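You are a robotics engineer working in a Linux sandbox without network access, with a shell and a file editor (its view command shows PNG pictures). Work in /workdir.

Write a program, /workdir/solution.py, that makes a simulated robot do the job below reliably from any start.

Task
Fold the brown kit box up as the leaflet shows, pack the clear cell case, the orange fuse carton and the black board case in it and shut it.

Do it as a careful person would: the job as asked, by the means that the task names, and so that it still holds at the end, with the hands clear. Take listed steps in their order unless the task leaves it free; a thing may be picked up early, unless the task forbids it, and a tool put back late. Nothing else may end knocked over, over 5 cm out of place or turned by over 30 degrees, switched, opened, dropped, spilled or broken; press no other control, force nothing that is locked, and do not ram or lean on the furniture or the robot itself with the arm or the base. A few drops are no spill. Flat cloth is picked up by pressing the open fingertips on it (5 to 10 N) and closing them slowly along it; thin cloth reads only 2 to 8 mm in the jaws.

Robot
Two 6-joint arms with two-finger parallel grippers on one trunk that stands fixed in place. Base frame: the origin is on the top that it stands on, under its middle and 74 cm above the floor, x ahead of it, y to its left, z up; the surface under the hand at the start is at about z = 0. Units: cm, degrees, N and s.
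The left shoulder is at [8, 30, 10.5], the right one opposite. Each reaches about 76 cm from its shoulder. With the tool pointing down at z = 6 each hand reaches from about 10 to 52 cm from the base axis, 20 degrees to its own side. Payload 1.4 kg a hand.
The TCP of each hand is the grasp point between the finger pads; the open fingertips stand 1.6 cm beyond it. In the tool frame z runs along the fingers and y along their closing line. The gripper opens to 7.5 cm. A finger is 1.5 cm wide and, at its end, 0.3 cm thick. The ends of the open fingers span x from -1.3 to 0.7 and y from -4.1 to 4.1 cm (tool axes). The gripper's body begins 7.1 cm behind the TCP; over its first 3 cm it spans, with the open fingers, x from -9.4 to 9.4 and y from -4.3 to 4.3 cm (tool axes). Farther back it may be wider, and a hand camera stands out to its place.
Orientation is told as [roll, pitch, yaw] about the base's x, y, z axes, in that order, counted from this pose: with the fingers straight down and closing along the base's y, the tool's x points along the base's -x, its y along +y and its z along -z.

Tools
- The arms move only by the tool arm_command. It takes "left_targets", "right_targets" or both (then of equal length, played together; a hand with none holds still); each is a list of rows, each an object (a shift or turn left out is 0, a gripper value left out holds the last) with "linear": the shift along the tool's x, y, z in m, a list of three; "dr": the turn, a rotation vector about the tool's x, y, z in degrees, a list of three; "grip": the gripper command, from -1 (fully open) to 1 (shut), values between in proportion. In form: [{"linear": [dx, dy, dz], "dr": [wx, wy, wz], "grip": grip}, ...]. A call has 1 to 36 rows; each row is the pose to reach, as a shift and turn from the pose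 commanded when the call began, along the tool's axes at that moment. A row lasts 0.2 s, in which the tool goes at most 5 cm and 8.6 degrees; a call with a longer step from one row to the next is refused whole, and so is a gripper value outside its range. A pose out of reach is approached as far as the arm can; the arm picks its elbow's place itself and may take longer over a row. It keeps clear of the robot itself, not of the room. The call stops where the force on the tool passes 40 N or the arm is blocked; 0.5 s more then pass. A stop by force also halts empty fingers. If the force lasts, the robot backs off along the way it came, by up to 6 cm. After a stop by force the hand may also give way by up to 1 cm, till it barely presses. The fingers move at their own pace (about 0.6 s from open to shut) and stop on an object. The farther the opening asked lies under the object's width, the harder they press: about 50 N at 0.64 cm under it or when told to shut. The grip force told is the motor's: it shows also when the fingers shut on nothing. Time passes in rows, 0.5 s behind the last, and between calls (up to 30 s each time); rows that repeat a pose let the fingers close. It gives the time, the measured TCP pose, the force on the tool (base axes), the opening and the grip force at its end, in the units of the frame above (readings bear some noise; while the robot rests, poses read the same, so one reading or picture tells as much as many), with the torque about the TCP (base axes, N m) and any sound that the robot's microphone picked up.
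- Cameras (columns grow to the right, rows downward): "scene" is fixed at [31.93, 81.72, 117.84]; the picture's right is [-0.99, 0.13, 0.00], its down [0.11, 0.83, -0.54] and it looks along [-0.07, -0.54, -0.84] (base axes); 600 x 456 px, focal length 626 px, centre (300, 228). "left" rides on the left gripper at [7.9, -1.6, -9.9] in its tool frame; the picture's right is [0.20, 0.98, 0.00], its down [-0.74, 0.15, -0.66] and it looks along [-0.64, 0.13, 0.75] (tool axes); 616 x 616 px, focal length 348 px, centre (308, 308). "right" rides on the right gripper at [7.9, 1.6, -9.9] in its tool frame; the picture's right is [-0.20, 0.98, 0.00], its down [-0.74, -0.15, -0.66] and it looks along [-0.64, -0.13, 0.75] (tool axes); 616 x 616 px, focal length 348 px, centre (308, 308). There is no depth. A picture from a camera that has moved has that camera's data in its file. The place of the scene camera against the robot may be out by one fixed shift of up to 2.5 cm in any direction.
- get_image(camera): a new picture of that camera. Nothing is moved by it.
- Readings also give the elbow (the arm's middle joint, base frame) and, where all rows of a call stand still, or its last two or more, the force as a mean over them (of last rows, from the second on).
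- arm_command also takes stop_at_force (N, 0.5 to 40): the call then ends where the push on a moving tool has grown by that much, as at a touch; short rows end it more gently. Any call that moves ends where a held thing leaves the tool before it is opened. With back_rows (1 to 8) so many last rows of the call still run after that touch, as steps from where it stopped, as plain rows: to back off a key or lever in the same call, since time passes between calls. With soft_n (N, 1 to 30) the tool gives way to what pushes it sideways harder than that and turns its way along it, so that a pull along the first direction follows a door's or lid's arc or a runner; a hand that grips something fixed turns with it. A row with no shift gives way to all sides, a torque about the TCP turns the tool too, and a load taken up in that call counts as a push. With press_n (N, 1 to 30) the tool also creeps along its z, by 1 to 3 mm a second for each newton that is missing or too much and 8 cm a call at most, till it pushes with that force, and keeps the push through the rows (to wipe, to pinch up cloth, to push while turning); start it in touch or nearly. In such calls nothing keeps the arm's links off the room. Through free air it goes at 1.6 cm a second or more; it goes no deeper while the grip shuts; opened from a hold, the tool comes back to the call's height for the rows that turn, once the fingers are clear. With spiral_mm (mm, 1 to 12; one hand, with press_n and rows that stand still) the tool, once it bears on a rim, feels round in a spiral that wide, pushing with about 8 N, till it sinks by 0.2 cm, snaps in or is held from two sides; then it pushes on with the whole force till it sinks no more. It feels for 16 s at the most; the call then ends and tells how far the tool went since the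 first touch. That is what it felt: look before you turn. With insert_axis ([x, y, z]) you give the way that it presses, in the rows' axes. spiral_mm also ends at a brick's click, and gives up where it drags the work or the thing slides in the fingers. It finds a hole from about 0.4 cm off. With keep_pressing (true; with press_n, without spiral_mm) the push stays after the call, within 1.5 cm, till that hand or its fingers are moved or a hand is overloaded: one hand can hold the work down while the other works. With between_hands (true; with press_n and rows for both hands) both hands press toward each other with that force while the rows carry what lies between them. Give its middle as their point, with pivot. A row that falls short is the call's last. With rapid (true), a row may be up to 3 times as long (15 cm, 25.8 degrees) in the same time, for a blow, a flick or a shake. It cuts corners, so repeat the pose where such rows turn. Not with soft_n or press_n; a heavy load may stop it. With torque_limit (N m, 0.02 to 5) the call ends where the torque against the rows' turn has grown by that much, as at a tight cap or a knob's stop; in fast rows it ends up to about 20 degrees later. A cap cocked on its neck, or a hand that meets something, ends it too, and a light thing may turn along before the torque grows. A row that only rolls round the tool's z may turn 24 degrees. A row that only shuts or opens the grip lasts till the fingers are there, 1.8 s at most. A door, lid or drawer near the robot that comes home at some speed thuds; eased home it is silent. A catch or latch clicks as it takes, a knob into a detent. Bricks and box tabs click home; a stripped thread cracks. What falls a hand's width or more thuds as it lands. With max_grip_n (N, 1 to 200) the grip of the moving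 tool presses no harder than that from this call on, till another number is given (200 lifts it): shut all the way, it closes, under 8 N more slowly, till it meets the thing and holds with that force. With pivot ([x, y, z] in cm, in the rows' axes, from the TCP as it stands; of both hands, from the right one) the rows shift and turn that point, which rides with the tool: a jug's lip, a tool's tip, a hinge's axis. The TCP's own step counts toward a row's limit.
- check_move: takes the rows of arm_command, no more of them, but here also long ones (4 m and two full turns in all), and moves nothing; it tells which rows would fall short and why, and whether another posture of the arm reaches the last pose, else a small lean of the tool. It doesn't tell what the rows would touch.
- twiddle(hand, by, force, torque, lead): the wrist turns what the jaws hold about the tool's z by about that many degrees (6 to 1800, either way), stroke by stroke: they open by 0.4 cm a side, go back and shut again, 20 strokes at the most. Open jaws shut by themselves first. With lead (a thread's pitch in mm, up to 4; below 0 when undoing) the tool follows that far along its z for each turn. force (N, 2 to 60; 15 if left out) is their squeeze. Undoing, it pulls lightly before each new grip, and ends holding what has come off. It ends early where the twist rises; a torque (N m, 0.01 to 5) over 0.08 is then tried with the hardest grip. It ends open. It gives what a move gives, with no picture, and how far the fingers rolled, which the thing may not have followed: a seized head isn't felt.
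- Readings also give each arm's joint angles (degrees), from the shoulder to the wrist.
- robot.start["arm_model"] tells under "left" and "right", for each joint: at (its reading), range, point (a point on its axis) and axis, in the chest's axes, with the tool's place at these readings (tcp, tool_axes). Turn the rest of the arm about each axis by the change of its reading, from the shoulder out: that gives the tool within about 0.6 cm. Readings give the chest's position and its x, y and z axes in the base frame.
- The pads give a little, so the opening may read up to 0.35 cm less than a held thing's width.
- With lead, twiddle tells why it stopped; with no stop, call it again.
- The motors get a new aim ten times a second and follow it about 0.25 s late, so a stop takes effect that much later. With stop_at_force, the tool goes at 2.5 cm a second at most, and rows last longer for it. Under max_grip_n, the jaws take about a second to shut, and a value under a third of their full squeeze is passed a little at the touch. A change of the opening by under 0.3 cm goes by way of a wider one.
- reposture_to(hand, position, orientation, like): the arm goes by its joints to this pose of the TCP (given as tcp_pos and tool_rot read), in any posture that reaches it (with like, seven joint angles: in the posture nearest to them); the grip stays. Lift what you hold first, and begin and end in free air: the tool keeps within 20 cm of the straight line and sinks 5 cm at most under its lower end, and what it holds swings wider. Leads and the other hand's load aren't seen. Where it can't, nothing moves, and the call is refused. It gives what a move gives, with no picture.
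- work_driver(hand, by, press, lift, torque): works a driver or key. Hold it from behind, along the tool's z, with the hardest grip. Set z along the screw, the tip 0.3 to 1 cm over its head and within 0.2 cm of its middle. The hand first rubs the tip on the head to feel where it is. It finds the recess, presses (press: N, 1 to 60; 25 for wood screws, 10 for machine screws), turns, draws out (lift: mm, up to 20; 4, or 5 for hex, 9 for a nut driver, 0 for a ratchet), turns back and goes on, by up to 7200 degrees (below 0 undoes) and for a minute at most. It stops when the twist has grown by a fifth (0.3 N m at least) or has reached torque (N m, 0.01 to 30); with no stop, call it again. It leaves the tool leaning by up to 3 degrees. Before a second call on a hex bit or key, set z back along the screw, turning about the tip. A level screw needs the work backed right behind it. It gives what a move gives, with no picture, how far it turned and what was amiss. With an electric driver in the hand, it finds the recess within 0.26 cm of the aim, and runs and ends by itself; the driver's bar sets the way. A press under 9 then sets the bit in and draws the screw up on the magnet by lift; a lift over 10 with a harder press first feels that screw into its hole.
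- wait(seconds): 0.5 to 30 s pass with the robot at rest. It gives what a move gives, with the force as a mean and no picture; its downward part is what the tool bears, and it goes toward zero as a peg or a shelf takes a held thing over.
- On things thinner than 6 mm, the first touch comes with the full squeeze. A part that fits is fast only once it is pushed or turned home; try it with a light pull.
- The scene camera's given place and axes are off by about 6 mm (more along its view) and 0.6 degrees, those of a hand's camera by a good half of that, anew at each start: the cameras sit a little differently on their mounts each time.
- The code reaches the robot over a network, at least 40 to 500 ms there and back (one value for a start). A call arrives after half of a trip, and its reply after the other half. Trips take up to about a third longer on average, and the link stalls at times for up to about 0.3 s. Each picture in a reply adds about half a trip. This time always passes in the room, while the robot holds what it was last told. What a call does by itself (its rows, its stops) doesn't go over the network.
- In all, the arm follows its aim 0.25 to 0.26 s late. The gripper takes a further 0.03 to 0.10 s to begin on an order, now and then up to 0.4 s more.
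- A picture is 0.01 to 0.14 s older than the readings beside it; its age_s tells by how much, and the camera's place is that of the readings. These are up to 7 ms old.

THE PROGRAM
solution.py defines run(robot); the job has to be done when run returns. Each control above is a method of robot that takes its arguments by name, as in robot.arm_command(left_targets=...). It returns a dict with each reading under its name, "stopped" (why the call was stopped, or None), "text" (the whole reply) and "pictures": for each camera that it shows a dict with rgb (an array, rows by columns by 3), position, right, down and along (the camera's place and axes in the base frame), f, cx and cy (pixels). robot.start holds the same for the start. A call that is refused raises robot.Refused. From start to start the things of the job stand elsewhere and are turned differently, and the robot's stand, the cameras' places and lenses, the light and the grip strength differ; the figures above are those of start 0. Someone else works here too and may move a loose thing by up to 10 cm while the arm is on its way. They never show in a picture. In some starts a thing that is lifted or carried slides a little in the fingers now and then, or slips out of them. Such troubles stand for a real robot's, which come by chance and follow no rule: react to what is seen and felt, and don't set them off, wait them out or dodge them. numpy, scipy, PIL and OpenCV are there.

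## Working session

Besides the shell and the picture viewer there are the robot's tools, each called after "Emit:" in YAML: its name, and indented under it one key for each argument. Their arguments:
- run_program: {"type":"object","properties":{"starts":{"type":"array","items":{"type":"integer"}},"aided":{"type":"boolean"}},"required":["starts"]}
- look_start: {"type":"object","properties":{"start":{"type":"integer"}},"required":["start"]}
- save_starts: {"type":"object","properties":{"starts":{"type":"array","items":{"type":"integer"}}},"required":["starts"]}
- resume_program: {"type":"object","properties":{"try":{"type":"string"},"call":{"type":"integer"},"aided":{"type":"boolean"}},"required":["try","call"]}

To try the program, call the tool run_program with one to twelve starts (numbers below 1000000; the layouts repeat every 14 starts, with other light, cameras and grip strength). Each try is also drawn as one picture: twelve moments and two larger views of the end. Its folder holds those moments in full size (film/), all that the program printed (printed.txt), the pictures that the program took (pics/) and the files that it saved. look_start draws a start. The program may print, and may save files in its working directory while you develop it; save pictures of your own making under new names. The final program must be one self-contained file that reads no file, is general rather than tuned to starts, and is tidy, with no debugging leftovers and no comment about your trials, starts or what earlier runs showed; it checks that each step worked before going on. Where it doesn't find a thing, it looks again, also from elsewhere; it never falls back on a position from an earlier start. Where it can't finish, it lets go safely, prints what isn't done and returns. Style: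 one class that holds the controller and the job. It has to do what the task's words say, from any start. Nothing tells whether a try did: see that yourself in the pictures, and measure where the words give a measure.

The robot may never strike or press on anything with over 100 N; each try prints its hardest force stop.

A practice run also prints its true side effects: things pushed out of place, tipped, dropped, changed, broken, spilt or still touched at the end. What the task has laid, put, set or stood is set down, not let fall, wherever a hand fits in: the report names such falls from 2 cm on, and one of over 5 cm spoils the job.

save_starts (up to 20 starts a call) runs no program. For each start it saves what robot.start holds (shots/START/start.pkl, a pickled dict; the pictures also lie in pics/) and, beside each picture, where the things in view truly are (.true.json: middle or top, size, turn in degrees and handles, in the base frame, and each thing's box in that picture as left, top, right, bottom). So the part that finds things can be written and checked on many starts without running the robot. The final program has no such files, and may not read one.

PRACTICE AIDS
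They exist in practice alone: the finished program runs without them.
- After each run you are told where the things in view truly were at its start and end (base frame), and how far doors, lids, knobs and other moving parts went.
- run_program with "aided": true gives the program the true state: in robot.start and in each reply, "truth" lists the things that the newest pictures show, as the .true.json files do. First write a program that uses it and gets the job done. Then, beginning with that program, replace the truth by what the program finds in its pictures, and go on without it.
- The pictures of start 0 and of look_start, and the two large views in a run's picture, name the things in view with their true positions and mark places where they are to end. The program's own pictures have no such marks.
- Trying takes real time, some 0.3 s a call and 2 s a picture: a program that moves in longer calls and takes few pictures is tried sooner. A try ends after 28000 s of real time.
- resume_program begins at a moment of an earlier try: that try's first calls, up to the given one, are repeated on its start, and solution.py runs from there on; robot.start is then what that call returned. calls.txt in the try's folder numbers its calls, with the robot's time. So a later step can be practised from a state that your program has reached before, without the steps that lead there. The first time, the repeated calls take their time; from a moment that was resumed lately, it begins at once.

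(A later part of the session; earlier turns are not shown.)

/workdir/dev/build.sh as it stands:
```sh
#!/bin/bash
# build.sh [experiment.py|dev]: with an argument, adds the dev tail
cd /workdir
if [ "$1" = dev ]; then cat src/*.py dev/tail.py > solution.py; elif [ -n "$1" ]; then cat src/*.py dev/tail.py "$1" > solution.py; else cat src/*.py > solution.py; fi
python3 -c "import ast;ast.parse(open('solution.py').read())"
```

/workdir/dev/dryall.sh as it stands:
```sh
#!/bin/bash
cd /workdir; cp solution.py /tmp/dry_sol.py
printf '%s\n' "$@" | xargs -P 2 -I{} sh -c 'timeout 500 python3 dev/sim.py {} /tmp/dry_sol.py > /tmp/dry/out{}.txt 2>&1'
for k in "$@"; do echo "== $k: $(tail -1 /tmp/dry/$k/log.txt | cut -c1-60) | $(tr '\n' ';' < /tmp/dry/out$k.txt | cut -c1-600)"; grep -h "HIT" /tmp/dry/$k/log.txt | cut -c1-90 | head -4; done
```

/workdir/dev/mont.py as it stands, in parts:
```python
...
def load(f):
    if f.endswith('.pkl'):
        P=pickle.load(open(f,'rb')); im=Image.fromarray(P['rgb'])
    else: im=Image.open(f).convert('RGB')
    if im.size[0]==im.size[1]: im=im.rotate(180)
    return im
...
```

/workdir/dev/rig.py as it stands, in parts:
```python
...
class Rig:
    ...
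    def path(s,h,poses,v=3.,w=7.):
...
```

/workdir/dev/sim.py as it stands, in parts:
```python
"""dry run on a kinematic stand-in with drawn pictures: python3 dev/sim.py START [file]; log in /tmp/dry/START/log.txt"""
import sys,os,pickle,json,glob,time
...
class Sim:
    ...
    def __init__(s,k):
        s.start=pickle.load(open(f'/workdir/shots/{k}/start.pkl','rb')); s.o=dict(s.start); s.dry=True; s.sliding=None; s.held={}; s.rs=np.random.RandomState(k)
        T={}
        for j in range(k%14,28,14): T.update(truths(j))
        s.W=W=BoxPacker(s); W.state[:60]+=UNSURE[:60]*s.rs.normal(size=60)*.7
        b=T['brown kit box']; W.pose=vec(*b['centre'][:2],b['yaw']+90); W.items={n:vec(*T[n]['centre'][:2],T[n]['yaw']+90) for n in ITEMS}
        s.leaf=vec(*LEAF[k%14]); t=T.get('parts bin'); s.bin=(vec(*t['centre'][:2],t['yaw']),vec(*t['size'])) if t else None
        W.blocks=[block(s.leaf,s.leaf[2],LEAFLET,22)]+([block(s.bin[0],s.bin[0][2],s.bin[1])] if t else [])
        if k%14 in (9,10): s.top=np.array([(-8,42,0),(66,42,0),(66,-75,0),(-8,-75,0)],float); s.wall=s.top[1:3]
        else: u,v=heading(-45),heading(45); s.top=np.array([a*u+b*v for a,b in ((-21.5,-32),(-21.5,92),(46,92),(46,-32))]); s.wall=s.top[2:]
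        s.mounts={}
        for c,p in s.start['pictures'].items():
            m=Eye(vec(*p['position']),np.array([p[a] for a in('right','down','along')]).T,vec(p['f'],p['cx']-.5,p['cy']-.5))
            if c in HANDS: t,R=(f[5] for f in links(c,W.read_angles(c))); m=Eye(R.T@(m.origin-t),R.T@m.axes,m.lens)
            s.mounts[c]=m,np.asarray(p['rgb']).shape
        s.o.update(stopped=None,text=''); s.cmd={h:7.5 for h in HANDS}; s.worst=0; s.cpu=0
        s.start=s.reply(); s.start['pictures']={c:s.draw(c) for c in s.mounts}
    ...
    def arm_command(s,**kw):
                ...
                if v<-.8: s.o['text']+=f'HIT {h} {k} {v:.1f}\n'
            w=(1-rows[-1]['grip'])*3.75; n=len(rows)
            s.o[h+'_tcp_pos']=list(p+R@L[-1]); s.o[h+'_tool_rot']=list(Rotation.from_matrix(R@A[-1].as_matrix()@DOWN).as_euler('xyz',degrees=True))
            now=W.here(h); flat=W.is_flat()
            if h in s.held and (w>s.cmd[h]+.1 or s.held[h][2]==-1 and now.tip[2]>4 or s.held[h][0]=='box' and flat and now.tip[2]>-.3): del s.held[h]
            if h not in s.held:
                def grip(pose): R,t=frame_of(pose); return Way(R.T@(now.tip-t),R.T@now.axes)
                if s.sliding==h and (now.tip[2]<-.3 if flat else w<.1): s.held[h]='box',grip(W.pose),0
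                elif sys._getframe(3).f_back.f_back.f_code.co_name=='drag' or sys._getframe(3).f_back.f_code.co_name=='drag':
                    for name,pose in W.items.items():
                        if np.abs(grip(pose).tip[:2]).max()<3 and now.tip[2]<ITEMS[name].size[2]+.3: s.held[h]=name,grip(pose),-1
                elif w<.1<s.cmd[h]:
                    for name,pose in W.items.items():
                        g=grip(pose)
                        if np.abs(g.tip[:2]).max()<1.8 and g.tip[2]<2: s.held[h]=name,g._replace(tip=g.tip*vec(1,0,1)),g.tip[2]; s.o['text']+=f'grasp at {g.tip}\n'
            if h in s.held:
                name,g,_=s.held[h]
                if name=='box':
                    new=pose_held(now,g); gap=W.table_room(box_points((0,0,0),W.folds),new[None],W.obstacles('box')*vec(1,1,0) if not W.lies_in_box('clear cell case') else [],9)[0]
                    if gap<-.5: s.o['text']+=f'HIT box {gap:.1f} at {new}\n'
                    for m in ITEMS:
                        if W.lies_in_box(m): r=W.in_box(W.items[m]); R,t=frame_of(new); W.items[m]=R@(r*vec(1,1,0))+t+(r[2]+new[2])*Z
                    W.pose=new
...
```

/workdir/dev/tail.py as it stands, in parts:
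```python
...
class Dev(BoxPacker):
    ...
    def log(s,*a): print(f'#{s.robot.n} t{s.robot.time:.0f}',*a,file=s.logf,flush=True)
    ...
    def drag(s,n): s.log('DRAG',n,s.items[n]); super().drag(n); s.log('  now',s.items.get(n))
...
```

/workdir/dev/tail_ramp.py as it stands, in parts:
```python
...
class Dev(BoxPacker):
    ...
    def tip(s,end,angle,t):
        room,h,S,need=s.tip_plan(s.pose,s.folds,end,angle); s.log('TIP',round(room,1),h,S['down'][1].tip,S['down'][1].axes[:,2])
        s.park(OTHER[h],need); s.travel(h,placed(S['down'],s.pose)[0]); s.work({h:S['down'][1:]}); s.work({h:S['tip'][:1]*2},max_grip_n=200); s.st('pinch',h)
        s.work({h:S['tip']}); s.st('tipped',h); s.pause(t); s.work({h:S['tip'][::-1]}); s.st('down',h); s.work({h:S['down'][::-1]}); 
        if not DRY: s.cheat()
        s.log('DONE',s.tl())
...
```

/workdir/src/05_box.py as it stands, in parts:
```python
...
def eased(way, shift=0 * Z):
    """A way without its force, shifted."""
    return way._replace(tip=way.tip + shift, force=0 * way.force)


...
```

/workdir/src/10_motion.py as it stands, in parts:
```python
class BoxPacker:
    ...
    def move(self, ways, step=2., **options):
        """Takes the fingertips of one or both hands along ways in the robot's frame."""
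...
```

```bash
cd /workdir; cat src/35_views.py; cat dev/tail.py; cat dev/load.py
```

```text
    # ------------------------------------------------------------ looking from chosen places
    def lookouts(self, hand, target, scatter):
        """Some views that a hand's camera could have of a point and round it, from free air."""
        last, count = self.last_views[hand], 3000
        azimuth, lean, roll, far = self.random.random((4, count))
        axes = leaning(360 * azimuth, 70 * lean, 360 * roll)
        cameras = target + self.random.normal(size=(count, 3)) * vec(scatter, scatter, 0)
        cameras -= axes @ unit(vec(-.35, .08 * SIDE[hand], .93)) * (17 + 38 * far[:, None] ** 2)
        tips = cameras - axes @ (last.mount.origin - TIP)
        q, reach = self.angles(hand, tips, axes)
        q = q[(within_limits(q) > 4) & (q[:, 2] > 25) & (reach > 1) & (tips[:, 2] > 6)][:250]
        q = q[self.free_room(hand, q, OPEN, self.obstacles()) > 3]
        nearest = np.argsort(np.abs((q - self.wanted[hand]) * SWING).max(1))[:8]
        return [last._replace(q=angles, width=OPEN) for angles in np.vstack([q[nearest], q[:18]])]

    def look_from(self, view):
        self.travel(view.camera, self.way_at(view.camera, view.q, OPEN))
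        return self.snap(view.camera)

    def doubt_left(self, view, interest):
        """How unsure some values would still be after a picture from a place."""
        eye = self.eye(view)
        outline = outline_of(eye, view.colours.shape[:2], self.pose, self.folds)
        outline = chosen(outline, (pick(self.robot_in(view), outline.pixels) == 0) & (self.ground_room(cast(eye, outline.pixels, 0)) > 1))
        if len(outline.points) < 25:
            return np.inf
        rates, noises = self.outline_rates(view, eye, outline, self.pose, self.folds), blur_of(eye, outline)
        return np.sum(interest @ corrected(self.doubt, rates, 0 * noises, noises * np.sqrt(1 + len(noises) / 25))[1] * interest)

    def study(self, hand, interest, target, scatter, count, guesses=()):
        """Takes pictures of the box till some values are sure enough. Tells whether it was seen; None if it wasn't looked for."""
        seen = None
        for _ in range(count):
            doubt = np.sum(interest @ self.doubt * interest)
            if doubt < 1 and (seen or not guesses):
                break
            self.park(OTHER[hand])
            views = self.lookouts(hand, target, scatter)
            left = np.array([self.doubt_left(view, interest) for view in views] + [np.inf])
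            if left.min() > (np.inf if guesses and not seen else .85 * doubt) or np.isinf(left.min()):
                break
            way_there = np.array([np.abs((view.q - self.wanted[hand]) * SWING).max() for view in views])
            view = self.look_from(views[np.argmin(np.log(np.maximum(left[:-1], .4)) + way_there / 400)])
            seen = bool(self.see_box(view, guesses) or seen)
        return seen

    def calibrate(self, hand, count=6):
        """Looks at the box from several places, till it is known where the hand's fingertips truly go on it."""
        random, origin = np.random.default_rng(1), frame_of(self.pose)[1]
        azimuth, lean, roll = random.random((3, 300))
        tips = BENCH * vec(1, self.mirror, 0) + random.normal(size=(300, 3)) * vec(7, 9, 0) + Z
        q, reach = self.angles(hand, tips, leaning(360 * azimuth, 30 * lean, 360 * roll))
        interest = np.zeros((12, 3, len(self.state)))
        for rates, k in zip(interest, np.flatnonzero((within_limits(q) > 0) & (reach > 0))):
            rates[:, SLOTS[hand]][:, :21] = error_rates(hand, q[k], tips[k])[3:, :21]
            rates[:, SLOTS['pose']] = -np.c_[X, Y, np.radians(np.cross(Z, tips[k] - origin))]
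        interest = interest.reshape(36, -1) / 6 / .14
        return self.study(hand, interest, box_points(self.pose, self.folds).mean(0), 6, count)

    def inspect(self, hand, guesses):
        """Finds out how some creases stand, of which the first guess is the likeliest."""
        self.expect(guesses[0], [14. if 'ear' in name and angle < 0 else 6. for name, angle in guesses[0].items()])
        self.loosen(vec(.4, .4, 1.5))
        crease = next(iter(guesses[0]))
        R, t = panel_frames(self.pose, self.folds)[crease]
        names = [name for name in guesses[0] if name == crease or name.endswith(('side', 'lid'))]
        interest = np.eye(len(self.state))[fold_slots(names)] / np.array([[5. if 'ear' in name else 2.2] for name in names])
        if self.study(hand, interest, R @ PANELS[crease].outline.mean(0) + t, 4, 2, guesses[1:]) is not True and len(guesses) > 1:
            self.find_box(guesses[1:])

    def confirm_box(self, hand):
        """Makes sure, from where a hand is, that the box has not been moved."""
        before = self.pose
        missed = self.see_box(self.snap(hand)) is False and not self.see_box(self.snap('scene'))
        if missed or distance(self.pose, before) > 2.5:
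            raise Trouble('the box is not where it was')

    def nearer_hand(self, point):
        return 'left' if point[1] > 0 else 'right'

    def views_round(self):
        """Pictures of the table: the scene camera's with the arms out of the way, then the hands' toward several sides."""
        self.park_both()
        yield self.snap('scene')
        for hand in HANDS[::self.mirror]:
            for turn in (0, 35, -35):
                q = vec(turn, -25, 85, 84, 90, 0)
                if self.free_room(hand, q[None], OPEN, self.obstacles())[0] > 2:
                    yield self.look_from(self.last_views[hand]._replace(q=q))
            yield self.snap('scene')
            self.park(hand)

    def find_box(self, guesses=()):
        """Searches for the box, first near where it was."""
        for view in self.views_round():
            middle = box_points(self.pose, self.folds).mean(0) * vec(1, 1, 0) + self.pose[2] * Z
            if self.search_box(view, middle, (12, 12, 45), guesses) or self.discover_box(view, guesses):
                return
        raise Trouble('the box is nowhere to be seen')

    def note_items(self, views):
        """Takes the things' places from the pictures that show them best."""
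        for name in ITEMS:
            share, pose = max((self.see_item(name, view) for view in views), key=lambda seen: seen[0])
            if share > .25 and name not in self.packed:
                self.items[name] = pose

    def watch_items(self):
        """Looks whether the things to pack still lie where they did, and clears away those that have come into the box's way."""
        view = self.snap('scene') if self.items else None
        for name, before in list(self.items.items()):
            share, pose = self.see_item(name, view)
            if share > .5 and np.linalg.norm((pose - before)[:2]) > 3:
                self.items[name] = pose
                if self.in_the_way(name) and not self.lies_in_box(name):
                    self.put_away(name)

    def find_item(self, name):
        """Searches for a thing with the scene camera, and then with the hands wherever that could not see the table."""
        self.park_both()
        view, places = self.snap('scene'), GROUND[::2, ::2].reshape(-1, 3)
        places = places[(self.ground_room(places) > 2) & (np.hypot(places[:, 0] - 6, np.abs(places[:, 1]) - 30) < 56)]
        for _ in range(14):
            share, pose = self.see_item(name, view)
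            if share > .3:
                self.items[name] = pose
                return
            bare = ndimage.binary_opening(~np.isin(self.on_ground(view, slabs(self.pose, self.folds)), (TABLE, )), iterations=2)
            places = places[self.cell(bare, places)]
            if not len(places):
                break
            target = places[self.random.integers(len(places))]
            hand = self.nearer_hand(target)
            self.park(OTHER[hand])
            views = self.lookouts(hand, target, 2)
            if views:
                view = self.look_from(max(views, key=lambda v: pick(1 - self.robot_in(v), project(self.eye(v), places)[0]).sum()))
        raise Trouble(f'the {name} is nowhere to be seen')

    def survey(self):
        """Finds the box, the table with what stands on it and the things to pack, and gets to know the nearer arm."""
        first = {camera: self.snap(camera, picture) for camera, picture in self.readings['pictures'].items()}
        found = self.discover_box(first['scene'])
        self.remember(first['scene'])
        self.map_table()
        for view in self.views_round():
            found = (found and self.see_box(view)) or self.discover_box(view)
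            self.remember(view)
            if found and self.map_table():
                break
        if not found:
            raise Trouble('the box is nowhere to be seen')
        hand = self.nearer_hand(self.pose)
        self.mirror = SIDE[hand]
        self.note_items(self.views)
        self.calibrate(hand)
        self.map_table()
        self.note_items(self.views)
        for name in ITEMS:
            if name not in self.items:
                self.find_item(name)


import pickle, time, os, sys, linecache, traceback
np.set_printoptions(precision=1,suppress=True,linewidth=200)
TN={'left side':'left side','right side':'right side','front wall':'front','wall top':'rim','inner wall':'inner','back wall':'back','lid':'lid','lid flap':'flap','left lid wing':'left wing','right lid wing':'right wing',**{f'{a} {b} ear':f'{a} {b} ear' for a in HANDS for b in ('front','back')}}
def short(n): return ''.join(w[0] for w in n.split()).upper() if ' ' in n else n
class Spy:
    def __init__(s,r,g): s.r=r; s.g=g; s.start=r.start; s.Refused=r.Refused; s.n=0; s.pics=0; s.truth={}; s.note(r.start)
    def note(s,o):
        s.time=o.get('time_s',getattr(s,'time',0))
        for t in o.get('truth') or []: s.truth[t['name']]=t
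    def __getattr__(s,k):
        def f(**kw):
            s.n+=1; o=getattr(s.r,k)(**kw); s.note(o); s.pics+=k=='get_image'
            if k in('arm_command','wait','reposture_to'):
                extra=[l for l in o['text'].split('\n') if l and not l.startswith(('time_s','left_','right_','chest','left joints allow','right joints allow','stops so far'))]
                if extra or o['stopped']: s.g.log('    !',[e[:150] for e in extra],o['left_ft_force'],o['right_ft_force'])
            return o
        return f
class Dev(BoxPacker):
    last_step=None; first_step=None
    def __init__(s,robot):
        s.logf=open('log.txt','w'); s.dry=getattr(robot,'__dict__',{}).get('dry'); s.aided=bool(robot.start.get('truth')); s.records=[]; super().__init__(Spy(robot,s))
    def log(s,*a): print(f'#{s.robot.n} t{s.robot.time:.0f}',*a,file=s.logf,flush=True)
    def tfolds(s): return {TN[n[14:]]:t['now'] for n,t in s.robot.truth.items() if 'now' in t and n[14:] in TN}
    def tpose(s):
        t=s.robot.truth.get('brown kit box'); return vec(t['centre'][0],t['centre'][1],wrap(t['yaw']+90)) if t else 0*Z
    def titem(s,n):
        t=s.robot.truth.get(n); return vec(*t['centre'][:2],t['yaw']+90) if t else 0*Z
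    def tl(s):
        t=s.robot.truth.get('brown kit box')
        if not t: return ''
        now=s.tfolds(); old=s.__dict__.setdefault('seen',{}); out=[]
            if abs(v-old.get(k,0))>1.5: out.append(f'{short(k)}={v:.0f}'); old[k]=v
        if distance(s.tpose(),old.get('pose',0*Z))>.35: old['pose']=s.tpose(); out.append(f'box{s.tpose()}')
        return ' '.join(out)+(f" tilt{t['tilt']} z{t['centre'][2]}" if t['tilt'] or t['centre'][2]>.25 else '')
    def st(s,tag,*hands):
        R,t=frame_of(s.pose); out=[]
        for h in hands:
            w=s.here(h); out.append(f"{h[0]} {R.T@(w.tip-t)} e{R.T@(w.tip-s.aim[h].tip)} F{(R.T@vec(*s.readings[h+'_ft_force'])).round(0)} w{w.width:.1f}")
        s.log(tag,*out,'|',s.tl())
    def tag(s):
        f=sys._getframe(2); m=re.findall(r"stages\['(.*?)'\]",linecache.getline(f.f_code.co_filename,f.f_lineno))
        return '  '+('+'.join(m) or f.f_code.co_name)
    def work(s,ways,*a,**k): tag=s.tag(); super().work(ways,*a,**k); tag.strip()=='lift_edge' or s.st(tag,*ways)
    def follow(s,h,*a,**k): tag=s.tag(); super().follow(h,*a,**k); s.st(tag+f' f{np.linalg.norm(s.aim[h].force):.0f}',h)
    def lag(s,h,push):
        b,c=super().lag(h,push)
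        return (-SLACK if s.dry else b),c
    def snap(s,c,p=None):
        v=super().snap(c,p); s.records.append(dict(n=s.robot.n,pic=s.robot.pics,camera=c,state=s.state.copy(),doubt=s.doubt.astype(np.float32),tpose=s.tpose(),tfolds=s.tfolds(),
            readings={k:x for k,x in s.readings.items() if k not in('pictures','truth','text','arm_model')})); return v
    def fit_guesses(s,*a): s.fit=super().fit_guesses(*a); return s.fit
    def rel(s):
        return wrap(s.pose-s.tpose()) if s.aided else s.pose
    def see_box(s,v,g=()):
        p=s.pose; r=super().see_box(v,g); s.log('  see',v.camera,r,s.fit.right,s.fit.wrong,'d',wrap(s.pose-p),'err',s.rel(),{short(k):round(s.folds[k]) for k in (g[0] if g else ())} or ''); return r
    def search_box(s,v,*a): r=super().search_box(v,*a); s.log('  search',v.camera,r,s.pose,'err',s.rel()); return r
    def map_table(s): r=super().map_table(); s.log('  map',r,len(s.blocks)); return r
    def calibrate(s,h,*a):
        r=super().calibrate(h,*a)
        if r is not None: s.log('CAL',h,r,s.errors[h][:6],s.errors[h][12:21])
        return r
    def see_item(s,n,v,*a):
        r=super().see_item(n,v,*a); d=r[1]-s.titem(n) if r[0] else 0*Z; d[2]=wrap(2*d[2])/2; s.log('  item',n.split()[1],v.camera,round(r[0],2),'err',d); return r
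    def station(s,step,*a):
        t=time.process_time(); r=super().station(step,*a); s.log('  station',step,round(r[0],2),r[1],f'cpu{time.process_time()-t:.1f}'); return r
    def bring(s,step,*a):
        p=super().bring(step,*a); w=next(iter(p.stages.values()))[0] if p.stages else None
        s.log('PLAN',step,s.pose,round(p.room,1),p.hand,*((w.tip,w.axes[:,2],w.finger) if w else ()),*[f'hold{h.tip}{h.axes[:,2]}' for h in (p.holds if isinstance(p.holds,list) else [])]); return p
    def slide(s,h,grip,poses):
        s.log(' slide',h,grip.tip,grip.axes[:,2],len(poses),poses[-1])
        if s.dry: s.robot.r.sliding=h
        try: super().slide(h,grip,poses)
        finally:
            if s.dry: s.robot.r.sliding=None
    def carry(s,n,goal,**k):
        s.log('CARRY',n,s.items[n],goal); super().carry(n,goal,**k)
        R,t=frame_of(s.tpose()); T=s.robot.truth.get(n)
        if T: s.log('  lies',s.in_box(s.items[n]) if k else s.items[n],'truly',R.T@(vec(*T['centre'])-t) if k else T['centre'],wrap(2*(T['yaw']+90-s.tpose()[2]))/2,T['tilt'])
    def drag(s,n): s.log('DRAG',n,s.items[n]); super().drag(n); s.log('  now',s.items.get(n))
    def lift_edge(s,h,ways): r=BoxPacker.lift_edge(s,h,ways); s.st(f'  lift {r} f{np.linalg.norm(s.aim[h].force):.1f}',h); return r
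    def holds_item(s,n,h): s.log('  jaws',h,s.readings[h+'_gripper_width'],s.here(h).tip); return super().holds_item(n,h)
    def let_go(s): s.log('LET GO',repr(sys.exc_info()[1])); super().let_go()
    def inspect(s,h,guesses):
        if s.dry and sys._getframe(1).f_code.co_name!='achieve': s.robot.r.fold(guesses[0])
        super().inspect(h,guesses)
        if s.aided: s.robot.get_image(camera='scene')
        T=s.tfolds(); s.log('SAW',*[f'{short(k)} {s.folds[k]:.0f}/{T.get(k,-99):.0f}±{np.sqrt(s.doubt[i,i]):.1f}' for k,i in zip(guesses[0],fold_slots(guesses[0]))],'|',s.tl())
    def achieve(s,step,action,done,**k):
        s.count=s.__dict__.get('count',0)+1
        if s.first_step and s.count<s.first_step: return
        if not s.dry:
            pickle.dump({k:v for k,v in s.__dict__.items() if k in KEEP}|{'last':{h:tuple(v._replace(mount=tuple(v.mount),colours=v.colours.shape)) for h,v in s.last_views.items()}},open(f'ckpt{s.count:02d}_{s.robot.n}.pkl','wb'))
        s.log('STEP',s.count,step,action.__name__,f'cpu{time.process_time():.0f} pics{s.robot.pics}')
        if s.last_step and s.count>s.last_step: raise Trouble('end of test')
        super().achieve(step,action,done,**k)
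    def restore(s,path):
        d=pickle.load(open(path,'rb')); s.state[:]=d.pop('state'); s.first_step=d.pop('count')
        for h,v in d.pop('last').items(): v=View(*v); s.last_views[h]=v._replace(mount=Eye(*v.mount),colours=np.zeros(v.colours,np.uint8))
        s.__dict__.update(d); s.aim={h:s.way_at(h,s.wanted[h],min(OPEN,s.readings[h+'_gripper_width'])) for h in HANDS}; s.survey=lambda:None
    def do_job(s):
        try: super().do_job()
        except Exception: s.log('CRASH',traceback.format_exc()); print('CRASH',traceback.format_exc()[-600:])
        s.log('END',f'cpu{time.process_time():.0f} pics{s.robot.pics}',s.tl())
        if not s.dry: pickle.dump(s.records,open('records.pkl','wb'))
KEEP='state doubt sent wanted trailing unsettled tints table blocks items aside packed mirror clicks count'.split()
def run(robot): Dev(robot).do_job()
import glob,pickle,json,time,sys,os
for _f in [None]:
    _src=''.join(open(f).read() for f in sorted(glob.glob('/workdir/src/*.py')))
    exec(compile(_src,'/workdir/build.py','exec')); open('/workdir/build.py','w').write(_src)
np.set_printoptions(precision=2,suppress=True,linewidth=170)
class Fake:
    def __init__(s,k): s.start=pickle.load(open(f'/workdir/shots/{k}/start.pkl','rb'))
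def truths(k):
    T={}
    for f in glob.glob(f'/workdir/shots/{k}/pics/*.true.json'):
        J=json.load(open(f))
        for t in (J if isinstance(J,list) else J['things']): T[t['name']]=t
    return T
def blocks_of(T):
    B=[]
    if 'leaflet' in T: t=T['leaflet']; B.append(block(t['centre'],t['yaw'],t['size'],22))
    if 'parts bin' in T: t=T['parts bin']; B.append(block(t['centre'],t['yaw'],t['size']))
    return B
def short(n): return ''.join(w[0] for w in n.split()).upper() if ' ' in n else n
def ckpt(run,step):
    g=BoxPacker(Fake(0)); d=pickle.load(open(glob.glob(f'/workdir/runs/{run}/ckpt{step:02d}_*')[0],'rb')); g.state[:]=d.pop('state'); d.pop('last'); g.__dict__.update(d); g.readings=dict(g.readings)
    g.aim={h:g.way_at(h,g.wanted[h],0.) for h in HANDS}; return g
```

```bash
cd /workdir; cat src/30_eyes.py
```

```text
    # ------------------------------------------------------------ looking
    def eye(self, view, state=None):
        """The true place of a picture's camera."""
        state = self.state if state is None else state
        errors, shake = state[SLOTS[view.camera]], state[SLOTS['shake']]
        origin, axes = view.mount.origin + errors[-3:], spin(errors[-6:-3]) @ view.mount.axes
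        if view.camera in HANDS:
            tcp, R = self.tool(view.camera, view.q, errors)
            origin, axes = tcp + R @ origin, R @ axes
        return Eye(origin + shake[3:], spin(shake[:3]) @ axes, view.mount.lens)

    def eye_rates(self, view, eye):
        """How the camera turns and shifts with each value of the state."""
        rates = np.zeros((6, len(self.state)))
        rates[:, SLOTS['shake']] = np.eye(6)
        rates[:, SLOTS[view.camera]] = error_rates(view.camera, view.q, eye.origin) if view.camera in HANDS else np.eye(6)
        return rates

    def believe(self, state, doubt):
        """Takes over a corrected state."""
        self.state[:], self.doubt = state, doubt
        self.state[SLOTS['shake']] = self.doubt[SLOTS['shake']] = self.doubt[:, SLOTS['shake']] = 0
        self.doubt = loosened(self.doubt, SLOTS['shake'], UNSURE[SLOTS['shake']])
        for hand, aim in self.aim.items():
            self.aim[hand] = self.way_at(hand, self.wanted[hand], aim.width)._replace(force=aim.force, finger=aim.finger)

    def snap(self, camera, picture=None):
        """Takes a picture and sorts its pixels."""
        if picture is None:
            if camera in HANDS:
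                self.pause(.5)
            picture = self.robot.get_image(camera=camera)['pictures'][camera]
        mount = Eye(vec(*picture['position']), np.array([picture[axis] for axis in ('right', 'down', 'along')]).T,
                    vec(picture['f'], picture['cx'] - .5, picture['cy'] - .5))
        view = View(camera, None, None, mount, colours_of(np.asarray(picture['rgb'])), None)
        if camera in HANDS:
            q = self.read_angles(camera)
            tcp, R = (field[5] for field in links(camera, q))
            view = view._replace(q=q, width=self.readings[camera + '_gripper_width'],
                                 mount=Eye(R.T @ (mount.origin - tcp), R.T @ mount.axes, mount.lens))
            self.last_views[camera] = view
            if view.width > 3 and self.readings[camera + '_gripper_force'] < 3:
                self.see_fingertips(view)
        shown = self.robot_in(view) == 0
        tints = self.tints.setdefault(camera, [])
        tints.append(table_colour(view.colours[shown]))
        tint, count = tints[-1]
        if count < 20000:
            tint = max(tints, key=lambda known: known[1])[0]
        colours = view.colours - tint.astype(np.float32)
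        return view._replace(colours=colours, sorts=sorts_of(colours) * shown)

    def on_tool(self, view):
        errors = self.errors[view.camera]
        return view.mount._replace(origin=view.mount.origin + errors[-3:], axes=spin(errors[-6:-3]) @ view.mount.axes)

    def see_fingertips(self, view):
        """Corrects a hand camera's place on its tool by where it sees the fingertips."""
        mount = self.on_tool(view)
        for finger in (1, -1):
            corner, pixel = fingertip(view, finger)
            if pixel is not None:
                shifts, rates = pixel_rates(mount, np.array([corner] * 2), np.eye(2)), np.zeros((2, len(self.state)))
                rates[:, SLOTS[view.camera]][:, -6:] = -np.c_[turn_rates(shifts, corner, mount.origin), shifts]
                miss = pixel - project(self.on_tool(view), corner)[0]
                if miss @ np.linalg.solve(rates @ self.doubt @ rates.T + 4 * np.eye(2), miss) < 12:
                    change, doubt = corrected(self.doubt, rates, miss, np.full(2, 2.))
                    self.believe(self.state + change, doubt)

    def robot_in(self, view):
        """Marks the pixels that the robot may hide."""
        eye, image, spheres = self.eye(view), np.zeros(view.colours.shape[:2], np.uint8), [TRUNK]
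        for hand in HANDS:
            q, width = (view.q, view.width) if hand == view.camera else (self.read_angles(hand), self.aim[hand].width)
            arm = np.c_[balls(hand, q + self.errors[hand][:6], width), BALLS[:, 4] * .9]
            spheres.append(arm[:6] if hand == view.camera else arm)
            if hand == view.camera:
                cover(image, self.on_tool(view), [PALM] + [(FINGER + width / 2 * Y) * vec(1, s, 1) for s in (1, -1)])
        spheres = np.vstack(spheres)
        for pixel, depth, radius in zip(*project(eye, spheres[:, :3]), spheres[:, 3]):
            if depth > 1.5 * radius:
                cv2.circle(image, tuple(map(int, pixel)), int(radius * eye.lens[0] / depth), 1, -1)
        return image

    # ------------------------------------------------------------ the box in a picture
    def outline_rates(self, view, eye, outline, pose, folds):
        """How the points of an outline go outward with each value of the state."""
        shifts = pixel_rates(eye, outline.points, outline.normals)
        rates = -np.c_[turn_rates(shifts, outline.points, eye.origin), shifts] @ self.eye_rates(view, eye)
        rates[:, SLOTS['pose']] = np.c_[shifts[:, :2], turn_rates(shifts, outline.points, frame_of(pose)[1])[:, 2]]
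        frames = panel_frames(pose, folds)
        for k, name in enumerate(CREASES):
            (R, t), panel = frames[name], PANELS[name]
            turns = turn_rates(shifts, outline.points, R @ panel.hinge + t) @ R @ np.cross(panel.outward, Z)
            rates[:, SLOTS['folds'].start + k] = turns * np.isin(outline.panels, CARRIED[name])
        return rates

    def fit_box(self, view, start, doubt):
        """Draws the box's outline on to the edges in a picture, and with it all else that is unsure."""
        change, after, reach = 0 * start, doubt, 70
        for _ in range(9):
            eye, box = self.eye(view, start + change), box_in(start + change)
            outline = outline_of(eye, view.sorts.shape, *box)
            if len(outline.points) < 8:
                return Fit(start, doubt, 0, 0)
            rates, noises = self.outline_rates(view, eye, outline, *box), blur_of(eye, outline)
            limits = np.minimum(3 * np.sqrt(np.sum(rates @ doubt * rates, 1)), reach) + 2 * noises + 1
            offsets = edge_offsets(view, outline, int(limits.max())) - .2 - .04 * eye.lens[0] / outline.depths
            near = np.abs(offsets) < limits
            rates, noises, misses = rates[near], noises[near], offsets[near] + rates[near] @ change
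            for _ in range(4):
                scale = np.maximum(noises, limits[near] / 6)
                spreads = scale * np.hypot(1, (misses - rates @ change) / scale / 1.5) * np.sqrt(1 + len(misses) / 25)
                change, after = corrected(doubt, rates, misses, spreads)
            if reach < 1:
                break
            reach = min(reach, limits.max()) * .55 - 1
        margin = outline.normals * (3 + .15 * eye.lens[0] / outline.depths)[:, None]
        inside, outside = (pick(view.sorts, outline.pixels + s * margin) for s in (-1, 1))
        return Fit(start + change, after, np.sum((inside == BROWN) & (outside == TABLE)),
                   np.sum((inside == outside) & np.isin(inside, (BROWN, TABLE))))

    def fit_guesses(self, view, pose, spread_, guesses):
        """The best fit near a pose, with the folds as they are believed to be or as in one of some guesses."""
        fits = []
        for folds in ({}, *guesses):
            start = self.state.copy()
            start[SLOTS['pose']], start[fold_slots(folds)] = pose, list(folds.values())
            fit = self.fit_box(view, start, loosened(self.doubt, SLOTS['pose'], spread_))
            fits.append((fit.right - fit.wrong - 6 * bool(folds), fit))
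        return max(fits, key=lambda rated: rated[0])[1]

    def accept(self, view, fit):
        self.believe(fit.state, fit.doubt)
        if view.camera == 'scene':
            self.doubt = loosened(self.doubt, SLOTS['pose'], vec(.3, .3, .6))

    def see_box(self, view, guesses=()):
        """Corrects the box by a picture. Tells whether it lies about where it was believed to; None if too little shows."""
        fit = self.fit_guesses(view, self.pose, vec(.05, .05, .1), guesses)
        if fit.wrong > .2 * fit.right + 3:
            moved = self.fit_guesses(view, self.pose, LOOSE, guesses)
            fit = moved if moved.right - moved.wrong > fit.right - fit.wrong + 15 else fit
        if fit.right >= 15 and fit.wrong < .5 * fit.right:
            self.accept(view, fit)
            return True
        return None if fit.wrong < 15 else False

    def search_box(self, view, middle, spans, guesses=()):
        """Searches a picture for the box, with its card's middle within some spans round a pose; tells whether it was found."""
        points = box_points((0, 0, 0), self.folds)[::3]
        offset, image = points[:, 0].mean(), cv2.blur(evidence(view, BROWN), (5, 5))
        poses = matches([(self.eye(view), image)], points - offset * X, np.ones(len(points)), middle, spans, (1.5, 1.5, 7.5), 4)
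        fit = max((self.fit_guesses(view, pose - offset * heading(pose[2]), LOOSE, guesses) for pose in poses),
                  key=lambda f: f.right - f.wrong)
        found = fit.right >= 40 and fit.wrong < .2 * fit.right
        if found:
            self.accept(view, fit)
        return found

    def discover_box(self, view, guesses=()):
        """The same in the whole picture."""
        brown = cv2.blur((self.on_ground(view) == BROWN).astype(np.float32), (22, 22)) * (GROUND[..., 0] < 48)
        return self.search_box(view, GROUND.reshape(-1, 3)[brown.argmax()], (10.5, 10.5, 180), guesses)

    def on_ground(self, view, solids=()):
        """The sorts of a picture's pixels, laid out on the table's plane, but for what some solids hide."""
        eye = self.eye(view)
        pixels, depths = project(eye, GROUND)
        sorts = view.sorts * (1 - cover(np.zeros_like(view.sorts), eye, solids))
        return pick(sorts, pixels) * (depths > 4) * (np.linalg.norm(GROUND - eye.origin, axis=-1) < 2.8 * eye.origin[2])

    # ------------------------------------------------------------ the table and what stands on it
    def remember(self, view):
        """Keeps a picture for the map of the table, with the box's card counted as table."""
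        near = cv2.dilate(cover(np.zeros_like(view.sorts), self.eye(view), slabs(self.pose, self.folds)), np.ones((21, 21)))
        self.views.append(view._replace(colours=None, sorts=np.where(near & (view.sorts == BROWN), TABLE, view.sorts)))

    def find_leaflet(self):
        """The pose of the leaflet's foot, or None."""
        points, weights = leaflet_marks()
        sights = [(self.eye(view), evidence(view, [PAPER, BROWN]) + (view.sorts == BROWN)) for view in self.views]

        def votes(pose):
            R, t = frame_of(pose)
            return np.clip(sum(pick(image, project(eye, points @ R.T + t)[0]) for eye, image in sights), -2, 2) * weights

        poses = matches(sights, points[::3], weights[::3], (46, 0, -90), (20, 40, 64), (2, 2.5, 8), 8)
        pose = max((climb(lambda p: np.minimum(votes(p), 4 * votes(p)).sum(), pose, vec(1.5, 1.5, 4), 4) for pose in poses),
                   key=lambda found: found[0])[1]
        return pose if min(np.mean(votes(pose)[weights == s] > 0) for s in (1, -1)) > .35 else None

    def map_table(self):
        """Finds the table, the leaflet, the wall behind it and whatever else stands along that wall."""
        pose = self.find_leaflet()
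        if pose is None:
            return False
        R, foot = frame_of(pose)
        solid = np.array(list(product((-.55, .55), (-.05, 1.05), (0, 1.05)))) * LEAFLET @ R.T + foot
        seen = np.array([self.on_ground(view, [solid]) for view in self.views])
        parts = ndimage.label(ndimage.binary_opening((seen == TABLE).any(0), iterations=2))[0]
        free = (parts > 0) & (np.bincount(parts.ravel())[parts] > 200) & ((GROUND - foot) @ R[:, 1] < LEAFLET[1] + 6)
        taken = (seen != HIDDEN).any(0) & ~free
        inside = cv2.fillConvexPoly(np.zeros(free.shape, np.uint8), cv2.convexHull(cv2.findNonZero(free.astype(np.uint8))), 1)
        self.table = ndimage.distance_transform_edt(inside) - ndimage.distance_transform_edt(1 - inside)
        edge = GROUND[free & (self.table < 3) & ndimage.binary_dilation(taken)]

        def straight(yaw):
            return sum(np.sum(np.histogram(edge @ heading(a), np.arange(-120, 120, 1.5))[0] ** 2) for a in (yaw, yaw + 90))

        yaw = max(pose[2] + np.arange(-14, 15), key=straight)
        along, back = heading(yaw), heading(yaw + 90)
        depth = max(np.percentile((GROUND[free] - foot) @ back, 99.8), LEAFLET[1])
        self.blocks = [block(foot + R[:, 1] * LEAFLET[1] / 2, pose[2], LEAFLET, LEAFLET_SLOPE),
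                       block(foot + back * (depth + 50), yaw, (300, 100, 100))]
        spots = np.arange(-60., 61)
        taken = np.mean([self.cell(taken, foot + spots[:, None] * along + d * back) for d in range(3, 11)], 0) > .6
        for run in ndimage.find_objects(ndimage.label(ndimage.binary_opening(taken, iterations=4))[0]):
            self.blocks.append(block(foot + spots[run].mean() * along + 8 * back, yaw, (np.ptp(spots[run]) + 2, 22, 13)))
        return True

    @staticmethod
    def cell(grid, points):
        """The values of a map of the table at some points."""
        return pick(grid, (points - GROUND[0, 0])[..., 1::-1])

    def ground_room(self, points, overhang=0.):
        """How far points are from the fixed things and from standing out too far over the table's edge."""
        gap = self.cell(self.table + 99, points) - 99 + overhang
        for normals, offsets in self.blocks:
            gap = np.minimum(gap, (points @ normals.T - offsets).max(-1))
        return gap

    def see_item(self, name, view, floor=0.):
        """The pose of a thing in a picture and the share of it that shows there; a share of 0 where it doesn't."""
        item, eye, best = ITEMS[name], self.eye(view), (0., None)
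        solid = np.array(list(product((-.5, .5), (-.5, .5), (0, 1)))) * item.seen + floor * Z
        weights, own = evidence(view, item.sort, .4), view.sorts == item.sort
        weights[(view.sorts == BROWN) & ndimage.binary_dilation(own, iterations=3)] = .4
        parts, count = ndimage.label(cv2.morphologyEx(own.astype(np.uint8), cv2.MORPH_CLOSE, np.ones((5, 5))))
        sizes = np.bincount(parts[own], minlength=count + 1)
        for part in np.argsort(-sizes)[:4]:
            if not part or sizes[part] < 25:
                continue
            middle = np.argwhere(parts == part).mean(0)[::-1]
            place = cast(eye, middle[None], solid[-1, 2])[0]
            scale = eye.lens[0] / project(eye, place)[1]
            if sizes[part] < 4 * scale ** 2 or self.ground_room(place * vec(1, 1, 0), -2) < -1:
                continue
            low, high = np.maximum(middle - 8 * scale, 0).astype(int), (middle + 8 * scale).astype(int)
            window, near = np.s_[low[1]:high[1], low[0]:high[0]], eye._replace(lens=eye.lens - np.r_[0, low])

            def covered(pose):
                R, t = frame_of(pose)
                return cover(np.zeros(weights[window].shape, np.uint8), near, [solid @ R.T + t])

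            def score(pose):
                return np.vdot(covered(pose), weights[window])

            start = max((vec(place[0], place[1], yaw) for yaw in range(0, 180, 15)), key=score)
            total, pose = climb(score, start, vec(.8, .8, 8), 5)
            R, t = frame_of(pose)
            area = cv2.contourArea(cv2.convexHull(project(eye, solid @ R.T + t)[0].astype(np.float32)))
            best = max(best, (total / area / item.share, pose), key=lambda b: b[0])
        return best
```

```bash
cd /workdir; python3 - <<'E'
f='dev/tail.py'; s=open(f).read()
s=s.replace("""    def work(s,ways,*a,**k): tag""","""    def move(s,ways,*a,**k):
        if s.dry and (s.robot.r.sliding or s.robot.r.dragging): ways={h:[eased(w,-.8*Z*(w.force[2]<-3)) for w in l] for h,l in ways.items()}
        super().move(ways,*a,**k)
    def work(s,ways,*a,**k): tag""")
s=s.replace("""    def drag(s,n): s.log('DRAG',n,s.items[n]); super().drag(n); s.log('  now',s.items.get(n))""","""    def drag(s,n):
        s.log('DRAG',n,s.items[n])
        if s.dry: s.robot.r.dragging=True
        try: super().drag(n)
        finally:
            if s.dry: s.robot.r.dragging=False
        s.log('  now',s.items.get(n))""")
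open(f,'w').write(s)
f='dev/sim.py'; s=open(f).read()
s=s.replace("s.sliding=None;","s.sliding=None; s.dragging=False;")
s=s.replace("elif sys._getframe(3).f_back.f_back.f_code.co_name=='drag' or sys._getframe(3).f_back.f_code.co_name=='drag':","elif s.dragging:")
s=s.replace("np.abs(g.tip[:2]).max()<1.8 and g.tip[2]<2","abs(g.tip[0])<3.3 and abs(g.tip[1])<1.8 and g.tip[2]<2")
open(f,'w').write(s)
E
bash dev/build.sh dev; time bash dev/dryall.sh 3 6 0 1 5 9
```

```text
== 3: #750 t1217 END cpu54 pics132  | Not done: the step "clear cell case" and those after it, because it did not succeed in 6 tries.;
== 6: #761 t1274 END cpu49 pics129  | The box is folded, packed and shut.;
== 0: #785 t1291 END cpu56 pics136  | Not done: the step "clear cell case" and those after it, because it did not succeed in 6 tries.;
== 1: #864 t1393 END cpu69 pics148  | Not done: the step "black board case" and those after it, because it did not succeed in 6 tries.;
== 5: #833 t1399 END cpu44 pics142  | Not done: the step "black board case" and those after it, because it did not succeed in 6 tries.;
== 9: #801 t1337 END cpu53 pics138  | Not done: the step "clear cell case" and those after it, because it did not succeed in 6 tries.;
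#717 t1241     ! ['HIT left block -1.0'] [-0.7, -0.4, -0.9] [1.1, 0.9, -0.4]
#718 t1243     ! ['HIT left block -0.9', 'grasp at [0.  0.2 0.6]'] [-0.7, -0.4, -0.9] [1.1
#719 t1245     ! ['HIT left block -1.0'] [-0.7, -0.4, -0.9] [1.1, 0.9, -0.4]
#745 t1272     ! ['HIT left block -0.8'] [-0.7, -0.4, -0.9] [1.1, 0.9, -0.4]
real	2m58.835s
user	5m23.162s
sys	0m3.729s
```

```bash
cd /workdir; for k in 3 0 1 5 9; do echo "=== $k"; awk '/STEP 1[89]|STEP 2/{p=1} /STEP [1-3] /{p=0} p' /tmp/dry/$k/log.txt | grep -v "  see\|  item\|CAL" | cut -c1-150 | head -22; grep -h "lies" /tmp/dry/$k/log.txt | head -3| cut -c1-60; done
```

```text
=== 3
#74 t119   lies [ 28.4 -22.6  20.5] truly [np.float64(28.069
#675 t1132   lies [41. 53. 34.] truly [np.float64(40.7087276
#689 t1147   lies [41.  52.9 33. ] truly [np.float64(40.7166
=== 0
#42 t70   lies [ 51.2  41.1 194. ] truly [np.float64(51.2607
#56 t92   lies [ 36.8  45.4 207. ] truly [np.float64(36.9514
#96 t170   lies [-23.   -8.9 144. ] truly [np.float64(-23.36
=== 1
#743 t1233 STEP 18 orange fuse carton pack cpu40 pics124
#743 t1233   station pack 1.13 [ 20.5   9.5 -60. ] cpu0.2
#744 t1233   station pack 1.13 [ 20.5   9.5 -60. ] cpu0.2
#744 t1233  slide right [ 0.  -9.3  1.7] [ 0.  0. -1.] 3 [ 20.5   9.5 -60. ]
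#750 t1246   slide r [-0.1 -9.6  2.1] e[-0.1 -0.3 -0.6] F[-1. -0.  0.] w2.6 | 
#751 t1248   slide r [-0.1 -9.6  1.1] e[-0.1 -0.3 -0.6] F[-1. -0.  0.] w0.0 | 
#754 t1252   slide r [ 0.  -9.3  7.2] e[ 0.  -0.   0.5] F[-1. -1.  0.] w2.6 | box[ 20.5   9.8 -60.6]
#756 t1253 PLAN pack [ 20.8   9.5 -60.4] 1.3 None
#756 t1253 CARRY orange fuse carton [54.1 50.6 65.5] [0. 0. 0.]
#763 t1269     ! ['grasp at [ 0.  -0.1  1.6]'] [-0.4, 0.6, -0.5] [-1.0, 0.7, 0.1]
#763 t1269   jaws left 3.0 [54.  50.3  1.5]
#765 t1276   jaws left 3.0 [20.4  9.7  6.2]
#774 t1285   lies [ 0.2 -0.  -0.5] truly [-0.1 -0.   1. ] 0.7085208696660175 0
#774 t1285 STEP 19 black board case pack cpu41 pics130
#774 t1285   station pack 0.55 [ 20.8   9.6 -60.5] cpu0.8
#775 t1286   station pack 0.55 [ 20.8   9.6 -60.5] cpu0.8
#775 t1286 PLAN pack [ 20.8   9.6 -60.5] 0.4 None
#775 t1286 CARRY black board case [ 22.8 -27.4 189. ] [ 23. -27.  10.]
#781 t1297     ! ['grasp at [-2.1  0.2  0.5]'] [-0.4, 0.6, -0.5] [-1.0, 0.7, 0.1]
#781 t1297   jaws right 4.3 [ 24.6 -27.1   0.5]
#782 t1299   jaws right 4.3 [ 25.  -26.8   3. ]
#789 t1307   lies [ 23.  -27.2 189. ] truly [np.float64(22.592745269119714), np.float64(-26.975017488131712), 1] 68.99075412653923 0
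#57 t90   lies [ 22.8 -27.4 189. ] truly [np.float64(22.0630
#743 t1233   lies [ 0.9  4.9 -0.8] truly [1.6 4.9 1. ] -2.82
#774 t1285   lies [ 0.2 -0.  -0.5] truly [-0.1 -0.   1. ] 0.
=== 5
#721 t1245 STEP 18 orange fuse carton pack cpu37 pics120
#721 t1245   station pack 1.63 [ 19.1  11.2 -59.5] cpu0.2
#722 t1245   station pack 1.63 [ 19.1  11.2 -59.5] cpu0.2
#722 t1245 PLAN pack [ 19.1  11.2 -59.5] 1.3 None
#722 t1245 CARRY orange fuse carton [ 34.8  49.7 156. ] [0. 0. 0.]
#727 t1254     ! ['grasp at [-0.2  0.1  0.9]'] [0.0, 0.3, 0.3] [0.0, 0.1, -0.7]
#727 t1254   jaws left 3.0 [34.5 49.8  0.7]
#729 t1260   jaws left 3.0 [19.2 11.1  6.3]
#738 t1269   lies [0. 0. 1.] truly [0.1 0.1 1. ] 0.6176299695816851 0
#738 t1269 STEP 19 black board case pack cpu38 pics124
#738 t1269   station pack 1.33 [ 19.1  11.2 -59.5] cpu0.1
#739 t1269   station pack 1.33 [ 19.1  11.2 -59.5] cpu0.1
#739 t1269 PLAN pack [ 19.1  11.2 -59.5] 1.0 None
#739 t1269 CARRY black board case [ -11.8    6.6 -127. ] [ -17.     1.  -128.4]
#748 t1293     ! ['grasp at [0.1 0.1 0.5]'] [0.0, 0.3, 0.3] [0.0, 0.1, -0.7]
#748 t1293   jaws right 4.3 [-13.2   5.4   0.4]
#749 t1295   jaws right 4.3 [-17.    0.9   2.7]
#756 t1303   lies [ -16.9    0.9 -128. ] truly [np.float64(-16.87294835144759), np.float64(1.3349619016315313), 1] -68.87033747831455 0
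#756 t1303   station pack 1.33 [ 19.1  11.2 -59.5] cpu0.1
#757 t1303   station pack 1.33 [ 19.1  11.2 -59.5] cpu0.1
#757 t1303 PLAN pack [ 19.1  11.2 -59.5] 1.0 None
#757 t1303 CARRY black board case [ -16.9    0.9 -128. ] [ -17.     1.  -128.4]
#42 t72   lies [ -11.8    6.6 -127. ] truly [np.float64(-13.
#721 t1245   lies [-0.4  4.8 -1. ] truly [-0.3  4.9  1. ] -1
#738 t1269   lies [0. 0. 1.] truly [0.1 0.1 1. ] 0.617629969
=== 9
#55 t91   lies [ 36.8  25.2 172. ] truly [np.float64(36.8031
#726 t1253   lies [ 37.   25.1 169.5] truly [np.float64(36.9
#740 t1268   lies [ 37.1  25.  172. ] truly [np.float64(36.9
```

```bash
cd /workdir; python3 - <<'E'
f='dev/tail.py'; s=open(f).read()
s=s.replace("        if not s.dry:\n            pickle.dump({k:v","        if True:\n            pickle.dump({k:v")
open(f,'w').write(s)
f='dev/load.py'; s=open(f).read()
s=s.replace("glob.glob(f'/workdir/runs/{run}/ckpt{step:02d}_*')[0]","max(glob.glob((f'/tmp/dry/{run}' if isinstance(run,int) else f'/workdir/runs/{run}')+f'/ckpt{step:02d}_*'),key=os.path.getmtime)")
open(f,'w').write(s)
E
for k in 3 0 9; do echo "=== $k"; awk '/STEP 17/{p=1} p' /tmp/dry/$k/log.txt | grep -v "  see\|  item\|CAL\|slide [lr] " | cut -c1-150 | head -12; done
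bash dev/build.sh dev; time bash dev/dryall.sh 3 0 1 5 9 2
```

```text
=== 3
#644 t1086 STEP 17 clear cell case pack cpu44 pics112
#644 t1086   station pack 1.11 [19.  4. 15.] cpu0.6
#645 t1086   station pack 1.11 [19.  4. 15.] cpu0.5
#645 t1086  slide left [0.  9.3 1.7] [ 0.  0. -1.] 25 [19.  4. 15.]
#662 t1114 PLAN pack [19.3  3.9 15.4] 1.6 None
#662 t1114 CARRY clear cell case [37.6 55.9 19.5] [41.  53.  33.3]
#667 t1123     ! ['grasp at [0.1 0.  0.3]'] [-0.6, -0.4, 0.3] [-0.7, 0.2, 0.4]
#667 t1123   jaws left 4.2 [37.4 56.   0.3]
#668 t1124   jaws left 4.2 [40.9 52.9  2.6]
#675 t1132   lies [41. 53. 34.] truly [np.float64(40.70872761405567), np.float64(52.60187437528245), 1] 18.479164424363404 0
#675 t1132   station pack 1.82 [19.3  3.9 15.4] cpu0.3
#676 t1133   station pack 1.82 [19.3  3.9 15.4] cpu0.3
=== 0
#677 t1153 STEP 17 clear cell case pack cpu44 pics116
#677 t1153   station pack 1.1 [19.  4. 15.] cpu0.2
#678 t1153   station pack 1.1 [19.  4. 15.] cpu0.2
#678 t1153  slide left [0.  9.3 1.7] [ 0.  0. -1.] 26 [19.  4. 15.]
#696 t1182 PLAN pack [18.9  4.1 15.5] 1.6 None
#696 t1182 CARRY clear cell case [ 51.2  41.1 194. ] [53.  39.  10.8]
#702 t1196     ! ['grasp at [ 0.  -0.   0.5]'] [0.3, -0.8, 1.0] [-0.7, 0.8, 0.6]
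#702 t1196   jaws left 4.2 [51.2 41.   0.2]
#703 t1197   jaws left 4.2 [52.9 38.6  2.6]
#710 t1205   lies [ 53.   38.7 189. ] truly [np.float64(53.032740799047176), np.float64(38.82428008807602), 1] -6.023840724057592 0
#710 t1205   station pack 1.83 [18.9  4.1 15.5] cpu0.3
#711 t1205   station pack 1.83 [18.9  4.1 15.5] cpu0.3
=== 9
#694 t1206 STEP 17 clear cell case pack cpu37 pics117
#694 t1206   station pack 1.12 [ 19. -11.  60.] cpu0.3
#695 t1206   station pack 1.12 [ 19. -11.  60.] cpu0.3
#695 t1206  slide right [ 0.  -9.3  1.7] [ 0.3  0.  -0.9] 10 [ 19. -11.  60.]
#709 t1228 PLAN pack [ 19.2 -11.3  59. ] 1.0 None
#709 t1228 CARRY clear cell case [ 36.8  25.2 172. ] [37.  25.  -9.2]
#717 t1241     ! ['HIT left block -1.0'] [-0.7, -0.4, -0.9] [1.1, 0.9, -0.4]
#718 t1243     ! ['HIT left block -0.9', 'grasp at [0.  0.2 0.6]'] [-0.7, -0.4, -0.9] [1.1, 0.9, -0.4]
#718 t1243   jaws left 4.2 [36.8 25.3  0.4]
#719 t1245     ! ['HIT left block -1.0'] [-0.7, -0.4, -0.9] [1.1, 0.9, -0.4]
#719 t1245   jaws left 4.2 [36.9 25.   2.7]
#726 t1253   lies [ 37.   25.1 169.5] truly [np.float64(36.90542658277203), np.float64(25.488807234540083), 1] -69.68797244007462 0
== 3: #750 t1217 END cpu41 pics132  | Not done: the step "clear cell case" and those after it, because it did not succeed in 6 tries.;
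== 0: #785 t1291 END cpu47 pics136  | Not done: the step "clear cell case" and those after it, because it did not succeed in 6 tries.;
== 1: #864 t1393 END cpu61 pics148  | Not done: the step "black board case" and those after it, because it did not succeed in 6 tries.;
== 5: #833 t1399 END cpu39 pics142  | Not done: the step "black board case" and those after it, because it did not succeed in 6 tries.;
== 9: #801 t1337 END cpu54 pics138  | Not done: the step "clear cell case" and those after it, because it did not succeed in 6 tries.;
#717 t1241     ! ['HIT left block -1.0'] [-0.7, -0.4, -0.9] [1.1, 0.9, -0.4]
#718 t1243     ! ['HIT left block -0.9', 'grasp at [0.  0.2 0.6]'] [-0.7, -0.4, -0.9] [1.1
#719 t1245     ! ['HIT left block -1.0'] [-0.7, -0.4, -0.9] [1.1, 0.9, -0.4]
#745 t1272     ! ['HIT left block -0.8'] [-0.7, -0.4, -0.9] [1.1, 0.9, -0.4]
== 2: #831 t1406 END cpu53 pics143  | Not done: the step "black board case" and those after it, because it did not succeed in 6 tries.;
#146 t264     ! ['HIT box -1.7 at [ 16.7  11.9 -54.7]'] [0.2, -0.3, 0.5] [-0.4, -1.1, -0.4
#149 t268     ! ['HIT box -1.5 at [15.6 13.   2.7]'] [0.2, -0.3, 0.5] [-0.4, -1.1, -0.4]
real	2m36.879s
user	4m52.842s
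sys	0m3.695s
```

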